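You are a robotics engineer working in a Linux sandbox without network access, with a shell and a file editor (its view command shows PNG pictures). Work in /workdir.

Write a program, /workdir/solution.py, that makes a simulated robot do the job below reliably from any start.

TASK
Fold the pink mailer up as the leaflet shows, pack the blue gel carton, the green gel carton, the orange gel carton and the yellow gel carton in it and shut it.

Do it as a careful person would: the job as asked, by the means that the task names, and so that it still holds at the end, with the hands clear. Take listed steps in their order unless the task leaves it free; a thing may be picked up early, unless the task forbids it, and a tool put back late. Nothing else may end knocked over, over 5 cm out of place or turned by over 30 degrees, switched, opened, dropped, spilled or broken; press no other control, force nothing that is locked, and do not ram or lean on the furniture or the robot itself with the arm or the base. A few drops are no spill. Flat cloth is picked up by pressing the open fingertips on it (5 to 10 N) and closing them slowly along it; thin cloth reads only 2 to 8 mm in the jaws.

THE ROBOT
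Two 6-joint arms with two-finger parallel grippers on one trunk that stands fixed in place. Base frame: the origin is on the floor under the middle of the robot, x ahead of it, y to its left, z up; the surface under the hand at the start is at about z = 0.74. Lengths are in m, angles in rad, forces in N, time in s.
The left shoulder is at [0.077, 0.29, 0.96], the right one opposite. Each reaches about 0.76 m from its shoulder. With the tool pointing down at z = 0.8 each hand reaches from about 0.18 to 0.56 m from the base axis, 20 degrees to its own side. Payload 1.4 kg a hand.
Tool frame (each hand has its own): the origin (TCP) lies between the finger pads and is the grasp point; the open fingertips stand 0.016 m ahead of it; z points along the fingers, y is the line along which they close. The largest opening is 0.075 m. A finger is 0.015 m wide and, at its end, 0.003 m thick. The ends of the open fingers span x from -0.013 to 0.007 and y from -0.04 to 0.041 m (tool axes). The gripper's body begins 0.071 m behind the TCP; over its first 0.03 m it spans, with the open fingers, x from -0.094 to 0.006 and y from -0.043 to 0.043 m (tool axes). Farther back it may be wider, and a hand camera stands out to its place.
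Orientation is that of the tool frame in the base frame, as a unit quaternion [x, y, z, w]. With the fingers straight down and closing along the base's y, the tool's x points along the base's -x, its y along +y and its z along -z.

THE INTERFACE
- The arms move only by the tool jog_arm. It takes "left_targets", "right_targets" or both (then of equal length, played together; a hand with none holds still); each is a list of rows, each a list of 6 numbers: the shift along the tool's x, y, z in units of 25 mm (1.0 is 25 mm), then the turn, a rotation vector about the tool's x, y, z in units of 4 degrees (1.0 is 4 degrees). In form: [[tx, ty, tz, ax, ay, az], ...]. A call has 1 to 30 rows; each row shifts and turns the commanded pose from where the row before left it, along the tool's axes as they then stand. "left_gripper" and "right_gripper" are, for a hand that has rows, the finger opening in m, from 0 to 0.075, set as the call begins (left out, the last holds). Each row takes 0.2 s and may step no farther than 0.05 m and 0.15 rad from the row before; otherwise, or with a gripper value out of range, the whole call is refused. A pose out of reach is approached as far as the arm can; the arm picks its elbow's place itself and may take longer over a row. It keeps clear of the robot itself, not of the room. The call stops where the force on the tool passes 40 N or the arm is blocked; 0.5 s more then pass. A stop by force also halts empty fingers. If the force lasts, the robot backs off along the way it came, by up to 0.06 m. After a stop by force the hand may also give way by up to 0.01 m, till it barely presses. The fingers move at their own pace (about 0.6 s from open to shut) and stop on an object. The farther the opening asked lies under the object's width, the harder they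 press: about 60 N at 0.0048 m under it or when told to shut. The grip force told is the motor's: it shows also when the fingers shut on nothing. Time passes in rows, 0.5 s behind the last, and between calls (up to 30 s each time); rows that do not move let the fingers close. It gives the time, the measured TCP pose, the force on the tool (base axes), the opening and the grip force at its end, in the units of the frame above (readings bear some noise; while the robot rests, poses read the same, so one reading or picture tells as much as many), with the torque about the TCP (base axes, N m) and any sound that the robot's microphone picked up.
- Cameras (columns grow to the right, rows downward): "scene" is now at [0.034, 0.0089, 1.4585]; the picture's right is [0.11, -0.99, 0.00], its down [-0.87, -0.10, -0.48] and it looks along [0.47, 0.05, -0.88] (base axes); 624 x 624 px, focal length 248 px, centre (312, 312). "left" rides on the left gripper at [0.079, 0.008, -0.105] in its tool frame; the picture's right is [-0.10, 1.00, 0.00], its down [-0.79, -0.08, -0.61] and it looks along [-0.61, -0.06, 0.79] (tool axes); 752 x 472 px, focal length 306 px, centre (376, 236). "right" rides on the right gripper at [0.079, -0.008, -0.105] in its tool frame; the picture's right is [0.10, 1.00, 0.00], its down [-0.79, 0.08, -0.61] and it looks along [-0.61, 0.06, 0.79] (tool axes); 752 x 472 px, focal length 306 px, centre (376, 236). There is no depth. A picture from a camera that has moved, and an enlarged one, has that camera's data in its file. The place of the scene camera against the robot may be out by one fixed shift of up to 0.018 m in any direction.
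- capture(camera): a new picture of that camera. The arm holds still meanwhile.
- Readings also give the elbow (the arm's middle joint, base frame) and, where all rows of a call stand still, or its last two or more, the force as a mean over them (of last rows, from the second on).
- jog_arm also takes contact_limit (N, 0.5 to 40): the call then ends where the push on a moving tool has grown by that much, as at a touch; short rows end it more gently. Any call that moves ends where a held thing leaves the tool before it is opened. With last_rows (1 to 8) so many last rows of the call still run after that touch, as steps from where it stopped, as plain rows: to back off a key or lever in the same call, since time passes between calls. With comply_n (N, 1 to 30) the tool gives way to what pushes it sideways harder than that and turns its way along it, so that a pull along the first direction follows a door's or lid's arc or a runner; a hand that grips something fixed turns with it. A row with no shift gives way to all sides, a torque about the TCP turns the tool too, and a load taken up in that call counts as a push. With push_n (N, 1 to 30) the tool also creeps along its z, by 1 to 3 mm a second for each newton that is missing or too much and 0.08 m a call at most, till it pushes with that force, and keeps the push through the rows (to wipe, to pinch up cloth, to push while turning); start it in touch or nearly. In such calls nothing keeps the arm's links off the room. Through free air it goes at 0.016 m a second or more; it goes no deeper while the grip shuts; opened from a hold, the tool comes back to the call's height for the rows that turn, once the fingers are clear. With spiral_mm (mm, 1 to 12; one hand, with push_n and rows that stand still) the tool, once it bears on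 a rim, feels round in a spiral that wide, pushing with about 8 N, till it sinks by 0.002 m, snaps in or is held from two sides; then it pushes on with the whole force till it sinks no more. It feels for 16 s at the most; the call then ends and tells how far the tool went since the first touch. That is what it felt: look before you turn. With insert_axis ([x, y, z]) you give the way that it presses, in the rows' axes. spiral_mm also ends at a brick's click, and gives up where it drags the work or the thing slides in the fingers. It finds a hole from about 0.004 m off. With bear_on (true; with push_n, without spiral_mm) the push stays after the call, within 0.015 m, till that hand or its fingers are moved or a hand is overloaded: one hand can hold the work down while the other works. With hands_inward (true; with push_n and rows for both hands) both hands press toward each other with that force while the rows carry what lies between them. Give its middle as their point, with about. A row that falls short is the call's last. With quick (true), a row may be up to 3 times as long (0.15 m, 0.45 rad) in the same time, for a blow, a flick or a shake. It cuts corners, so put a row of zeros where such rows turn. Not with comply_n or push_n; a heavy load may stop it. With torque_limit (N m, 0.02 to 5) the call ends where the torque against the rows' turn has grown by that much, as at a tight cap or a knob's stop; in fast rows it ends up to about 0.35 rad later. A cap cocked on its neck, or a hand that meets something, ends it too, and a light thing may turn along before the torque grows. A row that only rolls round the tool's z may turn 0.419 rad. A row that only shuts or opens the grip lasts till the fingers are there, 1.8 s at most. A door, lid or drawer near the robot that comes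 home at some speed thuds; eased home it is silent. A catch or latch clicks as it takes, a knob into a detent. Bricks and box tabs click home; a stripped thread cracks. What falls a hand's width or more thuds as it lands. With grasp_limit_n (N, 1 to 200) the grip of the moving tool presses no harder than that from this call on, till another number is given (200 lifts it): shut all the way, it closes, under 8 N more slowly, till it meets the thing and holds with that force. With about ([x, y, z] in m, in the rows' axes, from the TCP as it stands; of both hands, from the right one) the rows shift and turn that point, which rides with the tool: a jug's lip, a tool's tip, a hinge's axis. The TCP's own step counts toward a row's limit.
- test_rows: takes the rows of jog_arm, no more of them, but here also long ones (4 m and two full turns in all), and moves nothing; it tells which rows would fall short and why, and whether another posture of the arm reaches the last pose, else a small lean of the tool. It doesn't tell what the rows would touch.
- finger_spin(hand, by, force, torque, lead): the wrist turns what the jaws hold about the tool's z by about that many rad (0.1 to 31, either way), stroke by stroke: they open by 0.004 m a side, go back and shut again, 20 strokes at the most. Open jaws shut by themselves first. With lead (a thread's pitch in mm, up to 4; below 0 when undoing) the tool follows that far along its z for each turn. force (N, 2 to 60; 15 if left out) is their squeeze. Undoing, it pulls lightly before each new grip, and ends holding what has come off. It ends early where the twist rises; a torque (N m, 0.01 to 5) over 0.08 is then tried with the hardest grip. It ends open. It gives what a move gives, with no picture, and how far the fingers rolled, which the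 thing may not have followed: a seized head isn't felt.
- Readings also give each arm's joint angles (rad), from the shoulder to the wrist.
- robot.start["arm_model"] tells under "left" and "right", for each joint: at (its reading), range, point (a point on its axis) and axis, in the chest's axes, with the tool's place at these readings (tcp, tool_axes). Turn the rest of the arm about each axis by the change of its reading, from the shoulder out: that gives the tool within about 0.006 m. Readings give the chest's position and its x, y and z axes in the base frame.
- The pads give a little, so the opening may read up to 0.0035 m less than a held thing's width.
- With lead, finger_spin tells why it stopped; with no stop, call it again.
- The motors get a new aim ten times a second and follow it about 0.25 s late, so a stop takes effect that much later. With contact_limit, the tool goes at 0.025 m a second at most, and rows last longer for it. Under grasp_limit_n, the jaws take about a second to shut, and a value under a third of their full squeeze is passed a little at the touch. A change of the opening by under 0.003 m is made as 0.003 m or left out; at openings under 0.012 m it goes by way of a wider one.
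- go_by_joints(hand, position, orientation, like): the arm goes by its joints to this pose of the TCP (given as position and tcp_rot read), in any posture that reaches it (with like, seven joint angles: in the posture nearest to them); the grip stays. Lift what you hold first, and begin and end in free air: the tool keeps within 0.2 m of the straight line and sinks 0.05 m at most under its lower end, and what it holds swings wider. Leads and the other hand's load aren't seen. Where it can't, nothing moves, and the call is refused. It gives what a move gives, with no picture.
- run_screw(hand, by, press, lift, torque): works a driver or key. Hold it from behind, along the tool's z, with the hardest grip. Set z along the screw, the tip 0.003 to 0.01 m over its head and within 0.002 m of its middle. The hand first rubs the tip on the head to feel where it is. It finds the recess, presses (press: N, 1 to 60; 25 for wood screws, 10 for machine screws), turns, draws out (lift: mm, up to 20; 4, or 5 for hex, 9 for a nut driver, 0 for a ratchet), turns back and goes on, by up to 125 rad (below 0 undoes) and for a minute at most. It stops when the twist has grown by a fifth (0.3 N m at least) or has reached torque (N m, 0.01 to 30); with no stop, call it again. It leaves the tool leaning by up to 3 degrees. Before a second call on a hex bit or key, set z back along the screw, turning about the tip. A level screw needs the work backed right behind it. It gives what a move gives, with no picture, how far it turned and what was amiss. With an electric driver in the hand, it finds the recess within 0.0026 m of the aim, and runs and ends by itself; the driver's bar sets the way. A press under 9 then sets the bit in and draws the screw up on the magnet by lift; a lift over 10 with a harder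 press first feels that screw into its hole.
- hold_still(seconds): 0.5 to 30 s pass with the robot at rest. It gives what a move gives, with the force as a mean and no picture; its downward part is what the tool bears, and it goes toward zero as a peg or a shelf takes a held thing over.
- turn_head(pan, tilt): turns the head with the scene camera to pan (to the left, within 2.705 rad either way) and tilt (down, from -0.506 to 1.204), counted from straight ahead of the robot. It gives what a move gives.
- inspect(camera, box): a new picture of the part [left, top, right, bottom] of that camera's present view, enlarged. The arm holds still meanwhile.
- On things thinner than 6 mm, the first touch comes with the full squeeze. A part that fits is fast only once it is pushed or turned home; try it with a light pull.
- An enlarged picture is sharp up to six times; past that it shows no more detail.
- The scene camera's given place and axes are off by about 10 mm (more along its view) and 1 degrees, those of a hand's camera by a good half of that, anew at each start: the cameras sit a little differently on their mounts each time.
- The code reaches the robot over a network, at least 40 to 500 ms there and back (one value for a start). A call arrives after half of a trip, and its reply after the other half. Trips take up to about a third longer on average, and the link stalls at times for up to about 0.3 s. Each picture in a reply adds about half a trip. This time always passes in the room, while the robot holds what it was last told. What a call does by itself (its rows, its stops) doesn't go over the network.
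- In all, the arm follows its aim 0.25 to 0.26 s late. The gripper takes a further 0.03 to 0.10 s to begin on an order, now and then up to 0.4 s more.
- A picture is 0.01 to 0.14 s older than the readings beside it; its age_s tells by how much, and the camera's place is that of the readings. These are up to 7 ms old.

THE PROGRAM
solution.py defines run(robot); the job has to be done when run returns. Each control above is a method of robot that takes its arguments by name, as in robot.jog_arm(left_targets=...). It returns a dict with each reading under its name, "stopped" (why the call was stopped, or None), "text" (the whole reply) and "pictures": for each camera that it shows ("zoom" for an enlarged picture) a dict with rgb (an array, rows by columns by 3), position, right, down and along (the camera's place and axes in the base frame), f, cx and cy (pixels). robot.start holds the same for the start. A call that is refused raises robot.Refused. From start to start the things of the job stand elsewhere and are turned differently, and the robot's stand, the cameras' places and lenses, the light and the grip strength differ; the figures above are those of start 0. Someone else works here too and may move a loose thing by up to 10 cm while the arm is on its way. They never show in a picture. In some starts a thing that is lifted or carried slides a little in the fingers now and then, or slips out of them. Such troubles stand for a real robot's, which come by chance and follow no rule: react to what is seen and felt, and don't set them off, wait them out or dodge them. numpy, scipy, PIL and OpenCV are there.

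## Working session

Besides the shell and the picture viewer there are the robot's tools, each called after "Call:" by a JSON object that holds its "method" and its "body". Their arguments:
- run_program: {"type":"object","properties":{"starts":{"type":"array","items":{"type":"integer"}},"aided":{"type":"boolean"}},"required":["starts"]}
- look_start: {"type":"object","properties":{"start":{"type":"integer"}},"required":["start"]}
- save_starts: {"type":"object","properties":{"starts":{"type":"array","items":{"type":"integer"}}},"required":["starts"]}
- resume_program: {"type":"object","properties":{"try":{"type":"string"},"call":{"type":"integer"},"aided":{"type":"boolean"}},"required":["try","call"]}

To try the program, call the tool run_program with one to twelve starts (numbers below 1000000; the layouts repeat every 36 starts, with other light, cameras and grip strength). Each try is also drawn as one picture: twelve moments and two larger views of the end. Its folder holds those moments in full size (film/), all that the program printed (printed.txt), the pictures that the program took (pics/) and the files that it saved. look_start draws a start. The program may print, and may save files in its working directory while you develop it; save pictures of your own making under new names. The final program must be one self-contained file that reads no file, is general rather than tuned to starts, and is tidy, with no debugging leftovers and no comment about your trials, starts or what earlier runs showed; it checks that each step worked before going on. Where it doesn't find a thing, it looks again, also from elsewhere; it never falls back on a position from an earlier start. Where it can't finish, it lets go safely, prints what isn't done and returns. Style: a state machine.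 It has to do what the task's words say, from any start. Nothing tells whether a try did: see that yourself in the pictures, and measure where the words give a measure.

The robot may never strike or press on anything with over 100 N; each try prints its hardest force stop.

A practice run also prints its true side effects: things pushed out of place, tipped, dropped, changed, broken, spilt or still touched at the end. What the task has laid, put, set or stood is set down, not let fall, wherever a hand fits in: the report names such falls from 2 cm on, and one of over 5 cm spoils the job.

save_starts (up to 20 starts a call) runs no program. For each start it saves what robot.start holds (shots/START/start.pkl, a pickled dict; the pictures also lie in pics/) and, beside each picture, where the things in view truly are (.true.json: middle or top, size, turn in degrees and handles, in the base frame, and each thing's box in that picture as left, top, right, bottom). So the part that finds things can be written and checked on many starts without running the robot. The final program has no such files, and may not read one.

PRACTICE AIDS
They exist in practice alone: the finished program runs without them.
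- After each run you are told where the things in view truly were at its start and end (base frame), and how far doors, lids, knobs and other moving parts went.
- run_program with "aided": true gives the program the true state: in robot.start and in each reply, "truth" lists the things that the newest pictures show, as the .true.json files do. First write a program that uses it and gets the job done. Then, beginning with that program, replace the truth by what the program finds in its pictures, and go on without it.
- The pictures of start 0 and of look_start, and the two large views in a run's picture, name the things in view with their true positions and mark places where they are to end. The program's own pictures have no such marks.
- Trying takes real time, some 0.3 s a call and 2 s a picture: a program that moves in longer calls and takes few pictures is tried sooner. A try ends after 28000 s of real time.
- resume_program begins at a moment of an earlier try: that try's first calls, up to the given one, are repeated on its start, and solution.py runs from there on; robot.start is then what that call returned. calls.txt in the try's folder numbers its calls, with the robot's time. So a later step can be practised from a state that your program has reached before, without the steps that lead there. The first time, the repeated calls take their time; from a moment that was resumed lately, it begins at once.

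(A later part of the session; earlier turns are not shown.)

```bash
cd /workdir && cat src/00_head.py src/20_card.py src/30_world.py
```

```text
"""Fold the pink mailer, pack the four gel cartons and shut it.

Lengths are in mm and angles in rad, unless a name or comment says otherwise.
"""
import contextlib
import copy
import re
from collections import Counter, namedtuple

import cv2
import numpy as np
from scipy.ndimage import gaussian_filter1d, minimum_filter1d
from scipy.optimize import least_squares
from scipy.spatial.distance import cdist
from scipy.spatial.transform import Rotation

DEG = np.pi / 180
TABLE = 740.0
UP = np.array([0.0, 0.0, 1.0])


class Trouble(Exception):
    """A step could not be planned or did not work."""


class Impasse(Trouble):
    """There is no use in trying again."""


def turn(vector):
    """Rotation matrices of rotation vectors."""
    vector = np.asarray(vector, float)
    return Rotation.from_rotvec(vector.reshape(-1, 3)).as_matrix().reshape(vector.shape + (3,))


def turn_vector(matrix):
    """Rotation vectors of rotation matrices."""
    return Rotation.from_matrix(matrix.reshape(-1, 3, 3)).as_rotvec().reshape(matrix.shape[:-1])


def about(axis, angle):
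    """Rotation matrices about the x (0), y (1) or z (2) axis."""
    angle = np.asarray(angle, float)
    i, j = (axis + 1) % 3, (axis + 2) % 3
    matrix = np.zeros(angle.shape + (3, 3))
    matrix[..., axis, axis] = 1
    matrix[..., i, i] = matrix[..., j, j] = np.cos(angle)
    matrix[..., j, i] = np.sin(angle)
    matrix[..., i, j] = -np.sin(angle)
    return matrix


def unit(vector):
    vector = np.asarray(vector, float)
    return vector / (np.linalg.norm(vector, axis=-1, keepdims=True) + 1e-12)


def cross(a, b):
    return a[..., [1, 2, 0]] * b[..., [2, 0, 1]] - a[..., [2, 0, 1]] * b[..., [1, 2, 0]]


def tool_axes(z, x):
    """Tool orientation with the fingers along z and the x axis as near to x as can be."""
    z, x = unit(z), np.asarray(x, float)
    x = unit(x - z * (x * z).sum(-1, keepdims=True))
    return np.stack([x, np.cross(z, x), np.broadcast_to(z, x.shape)], -1)


def apply(matrix, vector):
    return np.einsum('...ij,...j->...i', matrix, vector)
# ---------------------------------------------------------------- the mailer
# Its own frame: u to the right, v from the front wall toward the lid, w up from the middle of the board.

BOARD = 2.8
HALF_DEPTH, HALF_WIDTH, WALL = 66.5, 108.3, 63.0
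EAR_AT, WING_AT, LID_AT, TUCK_AT, LID_DEPTH = 105.0, 96.6, 129.5, 258.5, 129.0
EAR_SHAPE = [(105, 69.8), (163.5, 69.8), (167.2, 73.3), (167.2, 111.8), (142.2, 125.1), (105, 127.8)]
WING_SHAPE = [(96.6, 131.8), (106.1, 133.8), (115.5, 138.9), (124.8, 147.3), (134.1, 158.4), (143.3, 174.2),
              (150.6, 187.2), (150.6, 233.5), (96.6, 251.9)]
TUCK_SHAPE = [(92.4, 258.5), (92.4, 293), (90, 303.5), (83, 311.5), (71, 315)]
SIDES = {1: 'right', -1: 'left'}


class Panel:
    """A rigid part of the blank: its outline when flat and the crease that joins it to its parent."""

    def __init__(self, parent, hinge, outward, outline):
        self.parent = parent
        self.hinge = np.array([*hinge, 0.0])
        self.outward = np.array([*outward, 0.0])
        self.axis = np.cross(self.outward, UP)
        outline = np.array(outline, float)
        edges = np.roll(outline, -1, 0) - outline
        if (outline[:, 0] * edges[:, 1] - outline[:, 1] * edges[:, 0]).sum() < 0:
            outline = outline[::-1]
            edges = np.roll(outline, -1, 0) - outline
        self.outline = np.c_[outline, np.zeros(len(outline))]
        self.normals = unit(np.c_[edges[:, 1], -edges[:, 0], np.zeros(len(outline))])
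        self.offsets = (self.normals * self.outline).sum(1)
        self.middle = self.outline.mean(0)
        self.radius = np.linalg.norm(self.outline - self.middle, axis=1).max()


def make_panels():
    def rectangle(u0, u1, v0, v1):
        return [(u0, v0), (u1, v0), (u1, v1), (u0, v1)]

    panels = {
        'base': Panel(None, (0, 0), (0, 1), rectangle(-HALF_WIDTH, HALF_WIDTH, -HALF_DEPTH, HALF_DEPTH)),
        'front': Panel('base', (0, -HALF_DEPTH), (0, -1), rectangle(-EAR_AT, EAR_AT, -LID_AT, -HALF_DEPTH)),
        'back': Panel('base', (0, HALF_DEPTH), (0, 1), rectangle(-EAR_AT, EAR_AT, HALF_DEPTH, LID_AT)),
        'lid': Panel('back', (0, LID_AT), (0, 1), rectangle(-WING_AT, WING_AT, LID_AT, TUCK_AT)),
        'tuck': Panel('lid', (0, TUCK_AT), (0, 1), TUCK_SHAPE + [(-u, v) for u, v in TUCK_SHAPE[::-1]])}
    for side, name in SIDES.items():
        for part, parent, at, shape in (
                ('front ear', 'front', EAR_AT, [(u, -v) for u, v in EAR_SHAPE]),
                ('back ear', 'back', EAR_AT, EAR_SHAPE),
                ('outer', 'base', HALF_WIDTH, rectangle(HALF_WIDTH, 171.3, -68, 68)),
                ('top', name + ' outer', 171.3, rectangle(171.3, 178.1, -64.4, 64.4)),
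                ('inner', name + ' top', 178.1, [(178.1, -64.3), (238.9, -60.8), (238.9, 60.8), (178.1, 64.3)]),
                ('wing', 'lid', WING_AT, WING_SHAPE)):
            panels[f'{name} {part}'] = Panel(parent, (side * at, 0), (side, 0), [(side * u, v) for u, v in shape])
    return panels


PANELS = make_panels()


class Mailer:
    """Where the mailer lies and how far each crease is folded."""

    def __init__(self, place, axes, angles=None):
        self.place, self.axes = np.array(place, float), axes
        self.angles = {**dict.fromkeys(PANELS, 0.0), **(angles or {})}
        self.frames = {'base': (self.place, axes)}
        for name, panel in PANELS.items():
            if panel.parent:
                origin, parent_axes = self.frames[panel.parent]
                own_axes = parent_axes @ about(int(panel.axis[0] == 0), panel.axis.sum() * self.angles[name])
                self.frames[name] = origin + (parent_axes - own_axes) @ panel.hinge, own_axes

    @classmethod
    def lying(cls, x, y, heading, angles=None):
        return cls((x, y, TABLE + BOARD / 2), about(2, heading), angles)

    @property
    def heading(self):
        return np.arctan2(self.axes[1, 0], self.axes[0, 0])

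    def folded(self, angles):
        return Mailer(self.place, self.axes, {**self.angles, **angles})

    def point(self, name, flat):
        """Where points of a panel, given as on the flat blank, are now."""
        origin, axes = self.frames[name]
        return origin + np.asarray(flat, float) @ axes.T

    def way(self, name, flat):
        return np.asarray(flat, float) @ self.frames[name][1].T

    def distance(self, name, points):
        """Distance of points from a panel's surface."""
        panel, (origin, axes) = PANELS[name], self.frames[name]
        normals = np.vstack([panel.normals, UP]) @ axes.T
        offsets = np.append(panel.offsets, 0) + normals @ origin
        values = normals.astype(points.dtype) @ points.T - offsets[:, None].astype(points.dtype)
        return np.hypot(np.maximum(values[:-1].max(0), 0), values[-1]) - BOARD / 2
# ---------------------------------------------------------------- room for the arms
# An arm is a set of balls; the fingers, which have to work close to the card, get many small ones.

WANTED_ROOM, LEAST_ROOM = 12.0, 5.0


def finger_balls():
    balls = []
    for z, thickness, count in ((14.5, 3, 3), (11, 3.5, 3), (7, 4.3, 3), (2, 5, 4), (-4, 6.2, 4), (-11, 7.7, 4),
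                                (-19, 9.8, 4), (-28, 12.5, 4), (-39, 16, 4), (-52, 21, 4), (-63, 22, 4)):
        back = max(-7 - 1.04 * (16 - z), -92)
        for x in np.linspace(7 - thickness / 2, back + thickness / 2 + 1.5, count):
            balls.append((x, thickness / 2, z, thickness / 2))
    return np.array(balls)


FINE_FINGER = finger_balls()
ROUGH_FINGER = np.array([(0, 2, 10, 8), (-8, 3, -8, 15), (-10, 7, -36, 19), (-42, 7, -36, 17), (-10, 11, -60, 19),
                         (-45, 11, -60, 19), (-76, 11, -60, 17)], float)
PALM = np.array([(x, y, -86, 16) for x in (-78, -55, -32, -10) for y in (-28, 0, 28)]
                + [(-44, 0, -114, 31), (-44, 0, -140, 31), (-44, 0, -168, 37), (86, 0, -118, 23)]
                + [(x, 0, -126, 12) for x in (0, 20, 40, 60)], float)
# The link, how far along it, how far above it, and the radius.
LINKS = np.array([(0, 0.35, 0, 45), (0, 0.6, 0, 45), (0, 0.82, 0, 48), (1, 0.0, 0, 55), (1, 0.0, 55, 50), (1, 0.25, 30, 55),
                  (1, 0.45, 25, 40), (1, 0.62, 15, 38), (1, 0.8, 8, 36), (2, 0.0, 0, 40), (2, 0.5, 0, 38),
                  (2, 0.1, 35, 38), (2, 0.5, 62, 37), (2, 1.0, 48, 33), (2, 1.0, 72, 37)])


def hand_balls(gap, finger=ROUGH_FINGER):
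    """The hand's balls in the tool frame (x, y, z, radius), the fingers' first."""
    finger = finger + (0, gap / 2, 0, 0)
    return np.vstack([finger, finger * (1, -1, 1, 1), PALM])


def placed(balls, tcp, axes):
    middles = tcp[..., None, :] + balls[:, :3] @ np.swapaxes(axes, -1, -2)
    return np.concatenate([middles, np.broadcast_to(balls[:, 3:], middles.shape[:-1] + (1,))], -1).astype('f4')


def link_balls(joints):
    joints, link = np.stack(joints, -2), LINKS[:, 0].astype(int)
    spans = np.diff(joints, axis=-2)
    above = unit(np.cross(spans, np.cross(spans[..., :1, :], spans[..., 1:2, :])))
    middles = joints[..., link, :] + LINKS[:, 1:2] * spans[..., link, :] + LINKS[:, 2:3] * above[..., link, :]
    return np.concatenate([middles, np.broadcast_to(LINKS[:, 3:], middles.shape[:-1] + (1,))], -1).astype('f4')


def arm_balls(q, side, gap):
    joints, tcp, axes = arm_chain(q, side)
    return np.concatenate([placed(hand_balls(gap), tcp, axes), link_balls(joints)], -2)


def card_room(mailer, balls, wanted, names=PANELS):
    """Free distance of each ball from the named panels and the table, exact up to the wanted one."""
    points, radii = np.ascontiguousarray(balls[..., :3]).reshape(-1, 3), balls[..., 3].ravel()
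    result = points[:, 2] - TABLE
    for name in names:
        origin, axes = mailer.frames[name]
        near = np.flatnonzero(abs(points @ axes[:, 2].astype('f4') - np.float32(origin @ axes[:, 2]))
                              < radii + (wanted + BOARD))
        if len(near):
            result[near] = np.minimum(result[near], mailer.distance(name, points[near]))
    return (result - radii).reshape(balls.shape[:-1])


def hand_room(mailer, tcp, axes, gap, wanted, touch=False, held=()):
    """Least free distance of the hand from the card and the table; the fingers may meet the held panels.

    With touch, the distance of a finger's part counts the more, the nearer that part is to the tip.
    """
    balls = hand_balls(gap, FINE_FINGER)
    fingers = 2 * len(FINE_FINGER)
    room = card_room(mailer, placed(balls[fingers:], tcp, axes), wanted).min(-1)
    free = room > 0
    finger_room = card_room(mailer, placed(balls[:fingers], tcp[free], axes[free]), wanted, PANELS.keys() - set(held))
    if touch:
        share = np.clip((np.linalg.norm(balls[:fingers, ::2] - TIP[::2], axis=1) - 8) / 75, 0, 1)
        least, enough = -1.3 + share * (LEAST_ROOM + 1.3), -0.8 + share * (WANTED_ROOM + 0.8)
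        finger_room = LEAST_ROOM + (finger_room - least) * (WANTED_ROOM - LEAST_ROOM) / (enough - least)
    room[free] = np.minimum(room[free], finger_room.min(-1))
    return np.minimum(room, wanted)


def ball_room(balls, others, wanted):
    """Free distance of each ball from a set of other balls, exact up to the wanted one."""
    flat = balls.reshape(-1, 4)
    low, high = (others[:, :3] - others[:, 3:]).min(0), (others[:, :3] + others[:, 3:]).max(0)
    near = np.flatnonzero(np.maximum(low - flat[:, :3], flat[:, :3] - high).max(1) < flat[:, 3] + wanted)
    result = np.full(len(flat), 1e3, 'f4')
    centre = others[0, :3]
    far = others[:, :3] - centre
    for part in np.array_split(near, 1 + len(near) * len(others) // 1000000):
        own = flat[part, :3] - centre
        squares = (own ** 2).sum(1)[:, None] + (far ** 2).sum(1) - 2 * own @ far.T
        result[part] = (np.sqrt(np.maximum(squares, 0)) - others[:, 3]).min(1, initial=1e3) - flat[part, 3]
    return result.reshape(balls.shape[:-1])


class Block:
    """An upright box that the arms keep away from."""

    def __init__(self, middle, size, heading=0.0):
        self.middle, self.half = np.array(middle, 'f4'), np.array(size, 'f4') / 2
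        self.heading, self.axes = heading, about(2, heading).astype('f4')

    def room(self, balls):
        beyond = abs((balls[..., :3] - self.middle) @ self.axes) - self.half
        outside = np.maximum(beyond, 0)
        return np.sqrt(np.einsum('...i,...i', outside, outside)) - balls[..., 3]


TRUNK = [Block((30, 0, 820), (270, 860, 160)), Block((0, 0, 1200), (90, 90, 700)),
         Block((60, 300, 940), (110, 110, 140)), Block((60, -300, 940), (110, 110, 140))]
ARM_GAP = 14.0


def trunk_room(balls):
    return np.min([block.room(balls).min(-1) for block in TRUNK], axis=0)


class Scene:
    """All that one arm has to keep clear of."""

    def __init__(self, mailer, table, other=None, load=None):
        self.mailer, self.table, self.other, self.load = mailer, table, other, load

    def outer_room(self, q, side, gap, wanted):
        """Least free distance from all but the card and the table's top."""
        balls = arm_balls(q, side, gap)
        room = np.minimum(trunk_room(balls[:, :-len(LINKS)]), self.table.room(balls).min(1))
        if self.other is not None:
            room = np.minimum(room, ball_room(balls, self.other, wanted + ARM_GAP).min(1) - ARM_GAP)
        return room

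    def room(self, q, side, gap, wanted):
        """Least free distance of the arm and its load in each posture of q, up to the wanted one."""
        joints, tcp, axes = arm_chain(q, side)
        rest = link_balls(joints)
        room = np.minimum(self.outer_room(q, side, gap, wanted), hand_room(self.mailer, tcp, axes, gap, wanted))
        if self.load is not None:
            load = placed(self.load, tcp, axes)
            rest = np.concatenate([rest, load], 1)
            room = np.min([room, trunk_room(load), self.table.room(load).min(1)], axis=0)
        return np.minimum(room, card_room(self.mailer, rest, wanted).min(1))


JOINT_REACH = np.array([450.0, 500.0, 400.0, 260.0, 190.0, 90.0])


def joint_line(a, b, step=8.0):
    """Postures from a (left out) to b, so close that no part of the arm moves much over step between two."""
    count = int(np.linalg.norm((b - a) * JOINT_REACH) / step) + 1
    return a + (b - a) * np.arange(1, count + 1)[:, None] / count


def find_path(scene, side, gap, start, goal, room=20.0):
    """Corner postures of a free path between two postures (two trees grown toward each other, then shortened)."""
    ends = np.array([start, goal])
    end_room = scene.room(ends, side, gap, room)

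    def free_part(a, b):
        line = joint_line(a, b)
        away = np.linalg.norm((line[:, None] - ends) * JOINT_REACH, axis=-1)
        needed = np.minimum(end_room - 1.5 + 0.1 * away, room - 0.01).min(1)
        blocked = np.flatnonzero(scene.room(line, side, gap, room) < needed)
        return (line, True) if not len(blocked) else (line[:blocked[0]], False)

    def trace(tree, index):
        return [] if index < 0 else trace(tree, tree[1][index]) + [tree[0][index]]

    def grow(tree, target, limit):
        spans = np.linalg.norm((np.array(tree[0]) - target) * JOINT_REACH, axis=1)
        near = int(spans.argmin())
        share = min(1.0, limit / max(spans[near], 1e-6))
        line, whole = free_part(tree[0][near], tree[0][near] + share * (target - tree[0][near]))
        if len(line):
            tree[0].append(line[-1] if whole else line[len(line) // 2])
            tree[1].append(near)
        return len(line) > 0, whole and share == 1.0

    if free_part(start, goal)[1]:
        return [start, goal]
    random = np.random.default_rng(0)
    trees = ([start], [-1]), ([goal], [-1])
    for attempt in range(3000):
        tree, other = trees[attempt % 2], trees[1 - attempt % 2]
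        centre = start + random.random() * (goal - start) if random.random() < 0.6 else tree[0][0]
        spread = random.choice([40, 100, 250]) / np.maximum(JOINT_REACH, 200)
        target = np.clip(centre + spread * random.normal(size=6), JOINT_LOW + 0.03, JOINT_HIGH - 0.03)
        if grow(tree, target, 150)[0] and grow(other, tree[0][-1], 1e9)[1]:
            break
    else:
        raise Trouble('no free path for the arm')
    path = trace(trees[0], len(trees[0][0]) - 1) + trace(trees[1], len(trees[1][0]) - 1)[-2::-1]
    for _ in range(40):
        if len(path) < 3:
            break
        i, j = sorted(random.choice(len(path) - 1, 2, replace=False))
        a, b = (path[k] + random.random() * (path[k + 1] - path[k]) for k in (i, j))
        if free_part(a, b)[1]:
            path = path[:i + 1] + [a, b] + path[j + 1:]
    return path
```

```bash
cd /workdir && cat src/35_tracks.py src/38_steps.py src/10_kin.py
```

```text
# ---------------------------------------------------------------- tracks
# A track is a row of stations in the mailer's frame. Each station offers the same number of tool poses (ways); the
# planner picks one way for each station, changing between neighbouring ways only.

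WANTED_JOINT_ROOM, LEAST_JOINT_ROOM, MOST_STRAIN = 0.3, 0.07, 0.16


def tool_grid():
    """Orientations of a tool that points down or aslant, and for each its neighbours."""
    ways = []
    for tilt in np.arange(0, 73, 12) * DEG:
        for heading in np.linspace(0, 2 * np.pi, max(1, round(28 * np.sin(tilt))), endpoint=False):
            lean = turn(tilt * np.array([np.cos(heading), np.sin(heading), 0]))
            ways.append(lean @ about(2, np.arange(20) * np.pi / 10) @ about(1, np.pi))
    ways = np.concatenate(ways)
    quaternions = Rotation.from_matrix(ways).as_quat().astype('f4')
    nearness = abs(quaternions @ quaternions.T)
    neighbours = np.argsort(-nearness, axis=1)[:, :13]
    apart = 2 * np.arccos(np.minimum(np.take_along_axis(nearness, neighbours, 1), 1))
    return ways, neighbours, 3 * apart ** 2


GRID, GRID_NEIGHBOURS, GRID_STEP_COST = tool_grid()


def at_origin(angles):
    return Mailer.lying(0, 0, 0, angles)


def shortfall(value, wanted, least):
    """0 from the wanted value up, 1 at the least one and infinite below it."""
    return np.where(value >= least, (np.maximum(wanted - value, 0) / (wanted - least)) ** 2, np.inf)


class Station:
    """Tool poses to choose from, the mailer's shape meanwhile and the force that the fingertips are to exert."""

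    def __init__(self, mailer, tips, axes, gap=0.0, touch=True, held=(), force=None, cost=0.0, spot=TIP):
        self.mailer, self.gap, self.touch, self.force = mailer, gap, touch, force
        self.axes, self.spot = axes, np.broadcast_to(spot, (len(axes), 3))
        self.tcp = tips - axes @ TIP
        self.cost = cost + np.zeros(len(axes))
        self.allow_for([mailer], held)

    def allow_for(self, shapes, held=()):
        """Add what it costs that the hand comes near the card in any of some shapes."""
        ways = np.flatnonzero(np.isfinite(self.cost))
        room = [hand_room(shape, self.tcp[ways], self.axes[ways], self.gap, WANTED_ROOM, self.touch, held) for shape in shapes]
        self.cost[ways] += shortfall(np.min(room, axis=0), WANTED_ROOM, LEAST_ROOM)


class Plan:
    """One arm's way along a track."""

    def __init__(self, track, side, ways, q, cost):
        self.track, self.side, self.ways, self.q, self.cost = track, side, ways, q, cost

    def balls(self):
        return np.concatenate([arm_balls(q, self.side, station.gap) for q, station in zip(self.q, self.track.stations)])


class Track:
    def __init__(self, stations, neighbours=None, step_cost=None, **facts):
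        count = len(stations[0].tcp)
        self.stations, self.facts = stations, facts
        self.neighbours = np.arange(count)[:, None] if neighbours is None else neighbours
        self.step_cost = np.zeros(self.neighbours.shape) if step_cost is None else step_cost
        self.cost = self.pruned(np.array([station.cost for station in stations]))

    def pruned(self, cost):
        """The costs, with the ways ruled out that no chain through all stations uses."""
        for order in (range(len(cost)), range(len(cost) - 1, -1, -1)):
            for before, now in zip(order, order[1:]):
                cost[now][np.isinf(cost[before][self.neighbours]).all(1)] = np.inf
        return cost

    def solve(self, mailer, side, table, other=None):
        """The cheapest plan for one arm with the mailer where it lies (or, from a list, at each station), or None."""
        cost, postures = self.cost.copy(), np.zeros(self.cost.shape + (6,))
        mailers = mailer if isinstance(mailer, list) else [mailer] * len(cost)
        for k, (station, mailer) in enumerate(zip(self.stations, mailers)):
            ways = np.flatnonzero(np.isfinite(cost[k] + (cost[k - 1][self.neighbours].min(1) if k else 0)))
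            postures[k, ways] = joints_for(station.tcp[ways] @ mailer.axes.T + mailer.place * (1, 1, 0),
                                           mailer.axes @ station.axes[ways], side)
            cost[k] += shortfall(joint_room(postures[k]), WANTED_JOINT_ROOM, LEAST_JOINT_ROOM)
            if np.isinf(cost[k]).all():
                return None
        cost = self.pruned(cost)
        checked = np.zeros(cost.shape, bool)
        for breadth in (0.3, 1.0, 3.0, np.inf):
            through, ways = self.cheapest(cost)
            if ways is None or checked[np.arange(len(ways)), ways].all():
                break
            for k, station in enumerate(self.stations):
                new = np.flatnonzero(~checked[k] & (through[k] < through[k].min() + breadth))
                if len(new):
                    cost[k, new] += self.arm_cost(station, new, Scene(mailers[k], table, other), side, postures[k, new])
                    checked[k, new] = True
        through, ways = self.cheapest(cost)
        if ways is None:
            return None
        return Plan(self, side, ways, postures[np.arange(len(ways)), ways], through[0].min() / len(ways))

    @staticmethod
    def arm_cost(station, ways, scene, side, q):
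        """What it costs that the arm comes near things, that a push comes near its limits or the table's edge."""
        shape = scene.mailer.folded(station.mailer.angles)
        room = np.minimum(scene.outer_room(q, side, station.gap, WANTED_ROOM),
                          card_room(shape, link_balls(arm_chain(q, side)[0]), WANTED_ROOM).min(1))
        cost = shortfall(room, WANTED_ROOM, LEAST_ROOM)
        if station.force is not None:
            command = q + spot_rates(q, side, station.spot[ways, None]) @ (shape.axes @ station.force) / STIFFNESS
            cost += shortfall(joint_room(command), 0.1, 0.04) + shortfall(-abs(command - q).max(1), -0.07, -MOST_STRAIN)
            cost += shortfall(trunk_room(placed(hand_balls(station.gap), *tool_pose(command, side))), WANTED_ROOM, LEAST_ROOM)
            if station.force[2] < -4:
                tcp, axes = tool_pose(q, side)
                tips = tcp + apply(axes, TIP + np.outer([-0.5, 0.5], (0, station.gap, 0))[:, None])
                spots = np.where(tips[..., 2:] < TABLE + 10, tips, tcp + apply(axes, station.spot[ways]))
                cost += shortfall(scene.table.support(spots).min(0), 25.0, 6.0)
        return cost

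    def cheapest(self, cost):
        """The cost of the best chain through each way of each station, and the best chain."""
        ahead, behind = cost.copy(), cost.copy()
        for k in range(1, len(cost)):
            behind[k] += (behind[k - 1][self.neighbours] + self.step_cost).min(1)
            ahead[-1 - k] += (ahead[-k][self.neighbours] + self.step_cost).min(1)
        if np.isinf(ahead[0]).all():
            return None, None
        ways = [ahead[0].argmin()]
        for k in range(1, len(cost)):
            near = self.neighbours[ways[-1]]
            ways.append(near[(ahead[k][near] + self.step_cost[ways[-1]]).argmin()])
        return ahead + behind - np.where(np.isinf(cost), 0, cost), np.array(ways)


def solve_pair(work, hold, mailer, side, table):
    """Plans for a working arm and for the other arm, which holds the mailer down; None if they don't fit together."""
    first, holder = work.solve(mailer, side, table), hold.solve(mailer, -side, table)
    if not (first and holder):
        return None
    pairs = [(first, hold.solve(mailer, -side, table, first.balls()))]
    if not pairs[0][1] or pairs[0][1].cost > holder.cost + 0.3:
        pairs.append((work.solve(mailer, side, table, holder.balls()), holder))
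    return min((pair for pair in pairs if all(pair)), key=lambda pair: pair[0].cost + pair[1].cost, default=None)
# ---------------------------------------------------------------- the folding steps and their order


def with_holder(track, us, vs, hover=25.0):
    count = len(track.stations)
    shapes = [track.stations[k].mailer for k in (0, count // 3, count // 2, count - 5, count - 1)]
    return track, hold_track(shapes, [(u, v) for u in us for v in vs], hover)


class Step(namedtuple('Step', 'kind side name', defaults=(0, None))):
    """One act of folding, on some side of the mailer or on a named panel."""

    def __str__(self):
        return f"{self.kind} ({self.name or SIDES.get(self.side, 'middle')})"

    def choices(self, angles):
        """The ways to do it: each a track for the working arm and, where the mailer has to be held, one for the other."""
        kind, side, name = self
        away = [-side * u for u in (70, 45, 20)], [-30, 0, 30]
        if kind == 'pry front':
            return [(pry_track(angles, 'front', 63.0, [-90.0, -60, -30, 30, 60, 90], 45 * DEG), None)]
        if kind == 'fold front':
            return [(front_track(angles, lead * DEG, OVERFOLD), None) for lead in (0, 15, 30, 45)]
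        if kind == 'pry ear':
            return [(pry_track({**angles, 'back': 0.0}, name, 62.2, [85.0, 92, 100], 48 * DEG, 12.0), None)]
        if kind == 'raise back':
            return [with_holder(back_track(angles, side, 0.0, 62 * DEG), away[0], [-20, 10], 55.0)]
        if kind == 'fold back':
            return [(back_track(angles, side, lead * DEG, OVERFOLD - DEG), None) for lead in (0, 20)]
        if kind == 'pry side':
            return [(pry_track(angles, name, 60.8, [-12.0, 0, 12], 40 * DEG, 15.0), None),
                    (pry_track(angles, name, 63.6, [-35.0, 35], 40 * DEG, 15.0), None)]
        if kind == 'fold ear':
            return [with_holder(ear_track(angles, name, 150 * DEG), [-70, -35, 0, 35, 70], [-30, 0, 30])]
        if kind == 'lift side':
            return [with_holder(lift_track(angles, side, steepness), *away) for steepness in (1, 0.85)]
        if kind == 'curl side':
            return [(curl_track(angles, side, 83 * DEG), None)]
        if kind == 'roll first side':
            upright, cinch = {**angles, 'front': 91 * DEG, 'back': 91 * DEG}, cinch_track(angles, -side)
            return [(roll_track(upright, side, steepness), cinch) for steepness in (1, 0.85)]
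        if kind == 'roll side':
            return [with_holder(roll_track(angles, side, steepness), *away) for steepness in (1, 0.85)]
        if kind == 'seat side':
            return [with_holder(seat_track(angles, side), *away)]
        if kind == 'fold tuck':
            return [with_holder(tuck_track(angles, 122 * DEG, lean * DEG), [-70, -35, 0, 35, 70], [-35, -10]) for lean in (32, 42)]
        if kind == 'fold wing':
            return [with_holder(wing_track(angles, side, 148 * DEG), [-35 * side, 0, 35 * side, 70 * side], [-30, 0, 30])]
        return [(closing_track(angles) if kind == 'close' else shut_track(angles), None)]

    def outcome(self):
        """The angles that it is meant to leave."""
        kind, side, name = self
        outer, top, inner = flap_names(side or 1)
        seated = {outer: 90, top: 82, inner: 98, 'front': 89, 'back': 89}
        degrees = {'pry front': {'front': 23}, 'fold front': {'front': 82}, 'pry ear': {name: 24},
                   'raise back': {name: 30, 'back': 32}, 'fold back': {name: 4, 'back': 80}, 'pry side': {name: 19},
                   'fold ear': {name: 89}, 'lift side': {outer: 51, inner: 19}, 'curl side': {outer: 45, top: 47, inner: 15},
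                   'roll first side': seated, 'roll side': seated, 'seat side': seated,
                   'fold tuck': {'tuck': 66, 'lid': -16},
                   'fold wing': {name: 89}, 'close': {'lid': 90, 'tuck': 90}, 'shut': {'lid': 90, 'tuck': 90}}[kind]
        return {panel: angle * DEG for panel, angle in degrees.items()}


def wall_steps(degrees, tries):
    if degrees['front'] < 72 - 5 * tries[Step('fold front')]:
        return [Step('pry front' if degrees['front'] < 13 else 'fold front')]
    ears = [(side, ear_names(side)[1]) for side in SIDES]
    if degrees['back'] < 72 - 5 * sum(tries[Step('fold back', *ear)] for ear in ears):
        if degrees['back'] > TIPPING / DEG:
            return [Step('fold back', *ear) for ear in ears]
        return [Step('raise back', *ear) for ear in ears if degrees[ear[1]] > 13] or [Step('pry ear', *ear) for ear in ears]
    return []


def side_steps(degrees, tries, seated):
    flat = [side for side in SIDES if degrees[flap_names(side)[0]] < 25 and side not in seated]
    pries = [Step('pry side', side, flap_names(side)[2]) for side in flat if sum(map(degrees.get, flap_names(side))) < 12]
    ears = [[step for step in (Step('fold ear', side, ear_names(side)[wall]) for side in flat)
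             if degrees[step.name] < 84 - 4 * tries[step]] for wall in (1, 0)]
    begun = []
    for side in set(SIDES) - set(flat) - seated:
        outer, top, _ = map(degrees.get, flap_names(side))
        if outer < 80:
            begun.append(Step('curl side' if top < 30 else 'roll side' if seated else 'roll first side', side))
        elif not tries[Step('seat side', side)]:
            begun.append(Step('seat side', side))
    return begun or pries or ears[0] + ears[1] or [Step('lift side', side) for side in flat[:1]]


def lid_steps(degrees, tries):
    if degrees['tuck'] < 50 - 8 * tries[Step('fold tuck')]:
        return [Step('fold tuck')]
    wings = [Step('fold wing', side, f'{name} wing') for side, name in SIDES.items()]
    return [step for step in wings if degrees[step.name] < 84 - 4 * tries[step]]
# ---------------------------------------------------------------- arm kinematics

UPPER_ARM, FOREARM, WRIST_LINK, SHOULDER_OUT, ELBOW_ZERO = 264.0, 252.2, 73.7, 20.0, 0.2402
WRIST_TO_TCP = np.array([44.0, 0.0, 166.6])
JOINT_LOW = np.array([-2.5, -1.536, 0.42, -1.536, -1.536, -2.059])
JOINT_HIGH = np.array([2.5, 2.059, 3.054, 1.536, 1.536, 2.059])
STIFFNESS = np.array([80.0, 80.0, 80.0, 10.0, 10.0, 10.0]) * 1000
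TIP = np.array([0.0, 0.0, 16.0])


def arm_base(side):
    return np.array([60.0, 300.0 * side, 960.0])


def arm_chain(q, side):
    """Shoulder, elbow, the two wrist joints, the TCP and the tool axes at joint angles q."""
    swing, shoulder, elbow, bend, yaw, roll = np.moveaxis(np.asarray(q, float), -1, 0)
    pitch = shoulder + elbow + bend
    out = np.stack([np.cos(swing), np.sin(swing), 0 * swing], -1)
    points = [arm_base(side) + SHOULDER_OUT * out]
    for length, angle in ((UPPER_ARM, shoulder), (FOREARM, shoulder + elbow - ELBOW_ZERO), (WRIST_LINK, pitch)):
        points.append(points[-1] + length * (np.sin(angle)[..., None] * out + np.cos(angle)[..., None] * UP))
    axes = about(2, swing) @ about(1, pitch) @ about(0, -yaw) @ about(2, roll)
    return points, points[-1] + axes @ WRIST_TO_TCP, axes


def tool_pose(q, side):
    return arm_chain(q, side)[1:]


def joints_for(tcp, axes, side):
    """Joint angles that give a tool pose; nan where it is out of reach."""
    wrist = tcp - axes @ WRIST_TO_TCP - arm_base(side)
    swing = np.arctan2(wrist[..., 1], wrist[..., 0])
    local = about(2, -swing) @ axes
    pitch = np.arctan2(local[..., 0, 2], local[..., 2, 2]) % (2 * np.pi)
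    yaw = np.arcsin(np.clip(local[..., 1, 2], -1, 1))
    roll = np.arctan2(local[..., 1, 0], local[..., 1, 1])
    out = np.hypot(wrist[..., 0], wrist[..., 1]) - SHOULDER_OUT - WRIST_LINK * np.sin(pitch)
    up = wrist[..., 2] - WRIST_LINK * np.cos(pitch)
    cosine = (out ** 2 + up ** 2 - UPPER_ARM ** 2 - FOREARM ** 2) / (2 * UPPER_ARM * FOREARM)
    fold = np.where(abs(cosine) <= 1, np.arccos(np.clip(cosine, -1, 1)), np.nan)
    shoulder = np.arctan2(out, up) - np.arctan2(FOREARM * np.sin(fold), UPPER_ARM + FOREARM * np.cos(fold))
    elbow = fold + ELBOW_ZERO
    return np.stack([swing, shoulder, elbow, pitch - shoulder - elbow, yaw, roll], -1)


def spot_rates(q, side, spot):
    """How a spot of the tool moves with each joint (one row for each joint)."""
    tcp, axes = tool_pose(q[..., None, :] + 1e-5 * np.eye(7, 6), side)
    places = tcp + apply(axes, spot)
    return (places[..., :6, :] - places[..., 6:, :]) / 1e-5


def joint_room(q):
    """How far the nearest joint is from its end; negative where q is not feasible."""
    return np.nan_to_num(np.minimum(q - JOINT_LOW, JOINT_HIGH - q).min(-1), nan=-1.0)


def gravity_load(q):
    """Rough torque (N m) that the arm's weight puts on each joint."""
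    def energy(angles):
        (_, elbow, bend, wrist), _, axes = arm_chain(angles, 1)
        hand = wrist + axes @ np.array([8.0, 0.0, 75.0])
        return 9.81e-3 * (1.15 * elbow + 0.5 * bend + 0.8 * wrist + 0.7 * hand)[..., 2]
    q = np.asarray(q, float)[..., None, :]
    step = 1e-4 * np.eye(6)
    return (energy(q + step) - energy(q - step)) / 2e-4
```

```bash
cd /workdir && sed -n 1,260p src/37_moves.py
```

```text
# ---------------------------------------------------------------- the tracks of the single folds

OVERFOLD, STANDING = 140 * DEG, 60 * DEG
TIPPING = 24 * DEG  # while the back wall is folded less than this, the lid may outweigh the base and tip it up
HOLD_PRESS, CINCH_PRESS, SEAT_PRESS, DRAG_PRESS = 18.0, 11.0, 15.0, 8.0
DOWNWARD = GRID[(GRID[:, 2, 2] < -0.45) & (np.arange(len(GRID)) % 2 == 0)]
FINGER_BACK = np.array([-30.0, 0.0, -16.0])
CREASE = 1.3
PRY_BACK, PINCH_DEPTH = 4.0, 18.0


def kept(angle):
    """The angle that a crease springs back to from a fold."""
    return 0.64 * (angle - 10 * DEG)


def combinations(*choices):
    return [column.ravel() for column in np.meshgrid(*choices, indexing='ij')]


def tip_reach(axes, normal):
    """How far a fingertip stands out from its middle in some direction."""
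    x, y, z = np.moveaxis(normal @ axes, -1, 0)
    return (5.0 * abs(x) + 1.5 * abs(y) + 1.5 * (1 + z))[..., None]


def on_outside(mailer, name, flat, axes):
    """Where the shut fingertips are when they lie at a point behind a panel and the fingers touch its face or edge.

    Also gives how far the tips then stand off the panel.
    """
    panel, balls = PANELS[name], hand_balls(0, FINE_FINGER)[:2 * len(FINE_FINGER)]
    local = np.reshape(flat, (-1, 1, 3)) + (balls[:, :3] - TIP) @ np.swapaxes(mailer.frames[name][1].T @ axes, -1, -2)
    beyond = np.maximum((local @ panel.normals.T - panel.offsets).max(-1), 0)
    radii = balls[:, 3]
    depth = np.where(beyond < radii, local[..., 2] + np.sqrt(np.maximum(radii ** 2 - beyond ** 2, 0)), 0).max(-1)
    return mailer.point(name, flat - np.multiply.outer(depth + BOARD / 2, UP)), depth


def panel_spot(name, out, along):
    """The flat point of a panel that lies so far out from its crease and at that place along it."""
    panel = PANELS[name]
    return panel.hinge + np.multiply.outer(out, panel.outward) + np.multiply.outer(along, abs(panel.axis))


def jaw_axes(closing, pointing, sign, lean):
    """Tools that close along a line and, from pointing one way, lean about that line."""
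    y = np.multiply.outer(sign, closing)
    z = np.multiply.outer(np.cos(lean), pointing) + np.multiply.outer(np.sin(lean), np.cross(closing, pointing))
    return np.stack([np.cross(y, z), y, z], -1)


def pry_press(squeeze, roll):
    """How hard the inner finger has to press; less once the rising panel keeps it from sliding."""
    return (squeeze + 2.5) * np.interp(roll, [20 * DEG, 45 * DEG], [1.0, 0.72])


def pry_track(angles, name, length, places, top, squeeze=20.0):
    """One finger presses the parent just behind the crease, the other takes the edge, and the hand rolls over."""
    mailer, panel, rest = at_origin(angles), PANELS[name], angles.get(name, 0.0)
    sign, lean, along = combinations([1, -1], np.arange(-30, 31, 7.5) * DEG, places)
    axes = jaw_axes(panel.outward, -UP, sign, lean)
    width = length * np.cos(rest) + BOARD / 2 * np.sin(rest) + PRY_BACK
    anchor = panel_spot(name, -PRY_BACK, along) + UP * (TABLE + BOARD + 5.5 * abs(np.sin(lean))[:, None])
    held = [other for other in PANELS if name in (other, PANELS[other].parent) and other != 'lid']

    def station(roll, angle, gap, back=0.0, **more):
        rolled = turn(roll * panel.axis)
        return Station(mailer.folded({name: angle}), anchor + rolled @ (panel.outward * gap / 2 + UP * back),
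                       rolled @ axes, gap, held=held, **more)

    level = -BOARD / width if rest < 5 * DEG else 0.0
    stations = [station(level, rest, width + 4, 30 + 2 * length * np.sin(rest), touch=False, cost=8 * lean ** 2),
                station(level, rest, width + 4, 3)]
    inner = np.outer(sign, (0, -width / 2, 0))
    stations += [station(roll, rest + roll - level, width, force=-UP * pry_press(squeeze, roll), spot=TIP + inner)
                 for roll in np.linspace(level, top, 6)]
    stations += [station(top, kept(rest + top), width + 4, back, touch=back < 10) for back in (2, 35)]
    return Track(stations, name=name, width=width, inner=inner, top=top, squeeze=squeeze)


def hold_track(shapes, spots, hover=25.0):
    """The shut fingers press on the base while the mailer takes some shapes."""
    axes = np.tile(DOWNWARD, (len(spots), 1, 1))
    tips = np.repeat([(u, v, TABLE + BOARD) for u, v in spots], len(DOWNWARD), 0) + UP * tip_reach(axes, UP)
    pressing = Station(shapes[0], tips, axes, force=-UP * HOLD_PRESS)
    pressing.allow_for(shapes[1:])
    above = [Station(shape, tips + UP * height, axes, touch=False) for shape, height in ((shapes[0], hover), (shapes[-1], 25))]
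    return Track([above[0], Station(shapes[0], tips + UP * 2, axes), pressing, above[1]])


def ear_names(side):
    return [f'{SIDES[side]} {wall} ear' for wall in ('front', 'back')]


def cinch_track(angles, side):
    """The slanted backs of the open fingers press on two ears and close, which stands the front and back walls up."""
    mailer, ears, spots = at_origin(angles), ear_names(side), []
    for ear, end in zip(ears, (-1, 1)):
        edge = np.c_[np.array(EAR_SHAPE[3:5]) * (side, end), (0, 0)]
        spots.append(edge[0] + np.interp(44.0, end * mailer.point(ear, edge)[:, 1], (0, 1)) * (edge[1] - edge[0]))
    upright = {'front': 94 * DEG, 'back': 94 * DEG, **dict.fromkeys(ears, 92 * DEG)}
    sign, lean, swing = combinations([1, -1], np.array([32, 36, 40]) * DEG, np.array([-8, 0, 8]) * DEG)
    stations = []
    for share in np.linspace(0, 1, 6):
        shape = mailer.folded({name: angles[name] + share * (angle - angles[name]) for name, angle in upright.items()})
        near, far = (shape.point(ear, spot) for ear, spot in zip(ears, spots))
        closing = unit((far - near) * (0, 1, 1))
        axes = about(2, swing) @ jaw_axes(closing, unit(closing * closing[2] - UP), sign, sign * lean)
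        tips, gap = (near + far) / 2 + axes @ (TIP - FINGER_BACK), min(np.linalg.norm(far - near) - 14, 75.0)
        if not stations:
            stations = [Station(shape, tips + UP * 40, axes, gap, touch=False, cost=10 * (lean - 38 * DEG) ** 2 + 10 * swing ** 2),
                        Station(shape, tips + UP * 10, axes, gap, held=ears)]
        stations.append(Station(shape, tips, axes, gap, held=ears, force=-UP * CINCH_PRESS, spot=FINGER_BACK))
    return Track(stations + [Station(shape, tips + UP * 45, axes, gap, touch=False)])


def free_track(stations, **facts):
    return Track(stations, GRID_NEIGHBOURS, GRID_STEP_COST, **facts)


def push_station(mailer, name, spot, moments=None, away=0.0, back=0.0, deepest=14.0):
    """The shut fingers touch the outside of a panel and bend some creases, or stand away from it or drawn back."""
    tips, depth = on_outside(mailer, name, spot, GRID)
    force = np.zeros(3)
    if moments:
        rates = [np.cross(mailer.way(crease, PANELS[crease].axis), mailer.point(name, spot) - mailer.point(crease, PANELS[crease].hinge))
                 for crease in moments]
        force = np.linalg.lstsq(rates, list(moments.values()), rcond=None)[0]
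        force = force if len(moments) > 1 else mailer.way(name, UP) * (force @ force) / (force @ mailer.way(name, UP) + 1e-9)
    return Station(mailer, tips - away * mailer.way(name, UP) - back * GRID[:, :, 2], GRID, touch=not back, force=force,
                   held=[] if away else [name], cost=0.3 * shortfall(-depth, -0.4 * deepest, -deepest))


def stroke_stations(shapes, name, spots, moments, deepest=14.0):
    """The shut fingers come to a panel, push it through some shapes and go away."""
    return ([push_station(shapes[0], name, spots[0], away=16.0, back=25.0), push_station(shapes[0], name, spots[0], away=8.0)]
            + [push_station(*each[:1], name, *each[1:], deepest=deepest) for each in zip(shapes, spots, moments)]
            + [push_station(shapes[-1], name, spots[-1], away=10.0, back=25.0)])


def fold_angles(first, last):
    """The angles of a crease on the way to a fold and, in three steps, back to where it then rests."""
    return np.r_[np.linspace(first, last, 2 + int((last - first) / (14 * DEG))), np.linspace(last, kept(last), 4)[1:]]


def crease_moments(name, angles, rest):
    """The moment of a panel's crease while it goes through some angles; it grows no further once the crease gives."""
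    outline, panel = PANELS[name].outline, PANELS[name]
    length = np.ptp(outline[abs((outline - panel.hinge) @ panel.outward) < 0.1] @ panel.axis)
    most = np.maximum(np.maximum.accumulate(angles), rest / 0.64 + 10 * DEG)
    return CREASE * length * (angles - kept(most)) / (most - kept(most))


def ear_track(angles, name, last):
    """The shut fingers come in behind an ear, push it over and let it spring back.

    They slide down the ear as it turns inward, which keeps its wall from being pushed over.
    """
    mailer, wall, folds = at_origin(angles), PANELS[name].parent, fold_angles(angles[name], last)
    heights = np.interp(np.maximum.accumulate(folds), [70 * DEG, 130 * DEG, 150 * DEG], [34.0, 20.0, 16.0])
    spots = panel_spot(name, np.full(len(folds), 52.0), PANELS[wall].outward[1] * (HALF_DEPTH + heights))
    shapes = [mailer.folded({name: angle}) for angle in folds]
    stations = stroke_stations(shapes, name, spots, [{name: moment} for moment in crease_moments(name, folds, angles[name])])
    if wall == 'back':
        for station in stations:
            station.allow_for([station.mailer.folded({wall: angles[wall] + sway * DEG}) for sway in (-8, 8)], [name, wall])
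    return free_track(stations)


def stepping(count, steps, reach=1):
    """Neighbours and their costs for ways whose last choice, one of some steps, may change from station to station."""
    index = np.arange(count)[:, None]
    change = np.clip(index % steps + np.arange(-reach, reach + 1), 0, steps - 1) - index % steps
    return index + change, 0.02 * change ** 2


def pinch_ways(name, edges, pointing, slants, bends=(0.0,)):
    """Ways to pinch a panel by its faces, coming in over one of some edge points and bending its crease some more.

    Gives two functions of the mailer's shape: the fingertips and tools that pinch, and the stations that lead there.
    """
    panel, edges = PANELS[name], np.c_[edges, np.zeros(len(edges))]
    sign, slant, index, bend = combinations([1, -1], slants, np.arange(len(edges)), bends)
    grip = jaw_axes(UP, pointing, sign, slant)

    def pinch(shape, depth=PINCH_DEPTH):
        origin, axes = shape.frames[name]
        bent = axes @ turn(np.multiply.outer(bend, panel.axis))
        return origin + axes @ panel.hinge + apply(bent, edges[index] + depth * grip[:, :, 2] - panel.hinge), bent @ grip

    def lead_in(lying, pinched, cost=0.0):
        axes = pinch(pinched)[1]
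        tips = lying.point(name, edges[index]) + PINCH_DEPTH * axes[:, :, 2] + 12 * sign[:, None] * axes[:, :, 1]
        return [Station(lying, tips - 40 * axes[:, :, 2], axes, 42.0, touch=False),
                Station(lying, tips, axes, 42.0, cost=cost)]

    return pinch, lead_in, bend


def wall_stations(shapes, name, pinch, held, costs):
    """A pinched wall goes through some shapes; the hand presses the base on the table, which takes the crease's moment."""
    angles = np.array([shape.angles[name] for shape in shapes])
    moments = crease_moments(name, angles, 0.0)
    panel, stations = PANELS[name], []
    for shape, moment, cost in zip(shapes, moments, costs):
        tips, axes = pinch(shape)
        press = 3 + moment / 80
        along = np.outer(np.clip(tips[:, 0], -90, 90), (1, 0, 0))
        centre = shape.point('base', panel.hinge + along - moment / press * panel.outward)
        stations.append(Station(shape, tips, axes, BOARD, held=held, force=-UP * press, cost=cost,
                                spot=TIP + apply(np.swapaxes(axes, 1, 2), centre - tips)))
    return stations + [Station(shape, *pinch(shape), 30.0, held=held),
                       Station(shape, *pinch(shape, -30.0), 30.0, touch=False)]


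def front_track(angles, lead, last):
    """The fingers come down over the edge of the front wall, pinch it and fold it over."""
    mailer, edges = at_origin(angles), [(u, -LID_AT) for u in (-80, -45, 45, 80)]
    pinch, lead_in, _ = pinch_ways('front', edges, (0, 1, 0), np.arange(-60, 61, 10) * DEG)
    shapes = [mailer.folded({'front': angle}) for angle in fold_angles(angles['front'] + lead, last)]
    return Track(lead_in(mailer, shapes[0]) + wall_stations(shapes, 'front', pinch, ['front'], np.zeros(len(shapes))))


def back_track(angles, side, lead, last):
    """The fingers pinch a back ear that stands off the table, and straighten it while they fold the back wall."""
    mailer, ear, bends = at_origin(angles), f'{SIDES[side]} back ear', np.arange(-20, 71, 10) * DEG
    edges = [(side * u, v) for u, v in ((142, 125), (151, 120), (159, 116), (167, 108), (167, 96))]
    slants = np.r_[32:60:4, 60:101:8] * DEG
    pinch, lead_in, bend = pinch_ways(ear, edges, (0, -1, 0), -side * slants, bends)
    shapes = [mailer.folded({'back': angle, ear: 0.0}) for angle in fold_angles(angles['back'] + lead, last)]
    costs = [np.where(bend > 4 * max(90 * DEG - shape.angles['back'], 0) + DEG, np.inf, 0.3 * bend ** 2)
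             for shape in shapes]
    stations = lead_in(mailer, shapes[0], 4 * shortfall(-abs(bend - angles[ear]), -12 * DEG, -42 * DEG))
    stations += wall_stations(shapes, 'back', pinch, ['back', ear], costs)
    return Track(stations, *stepping(len(bend), len(bends), 2), bend=bend)


def flap_names(side):
    return [f'{SIDES[side]} {part}' for part in ('outer', 'top', 'inner')]


def flap_ways(side):
    """Upright tools that close across a side flap, their places along it and their costs."""
    sign, lean, along = combinations([1, -1], np.arange(-40, 41, 8) * DEG, [-30.0, -20.0, -10.0, 0.0, 10.0])
    return jaw_axes(np.array([side, 0.0, 0.0]), -UP, sign, lean), along, lean ** 2


def under(mailer, name, out, along, axes):
    """Where a fingertip is when it touches the outside of a panel."""
    normal = mailer.way(name, UP)
    return mailer.point(name, panel_spot(name, out, along)) - normal * (BOARD / 2 + tip_reach(axes, normal))


def flap_shape(mailer, side, degrees):
    return mailer.folded(dict(zip(flap_names(side), np.array(degrees) * DEG)))


# Angles of the outer wall, its top and the inner wall; how far out on the last the finger lies; its push; the tool's tilt.
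LIFT = [(8, 5, 28, 53, 0.8, 52), (22, 8, 32, 51, 1.6, 52), (43, 9, 34, 49, 1.8, 50), (63, 9, 35, 48, 1.9, 47),
```

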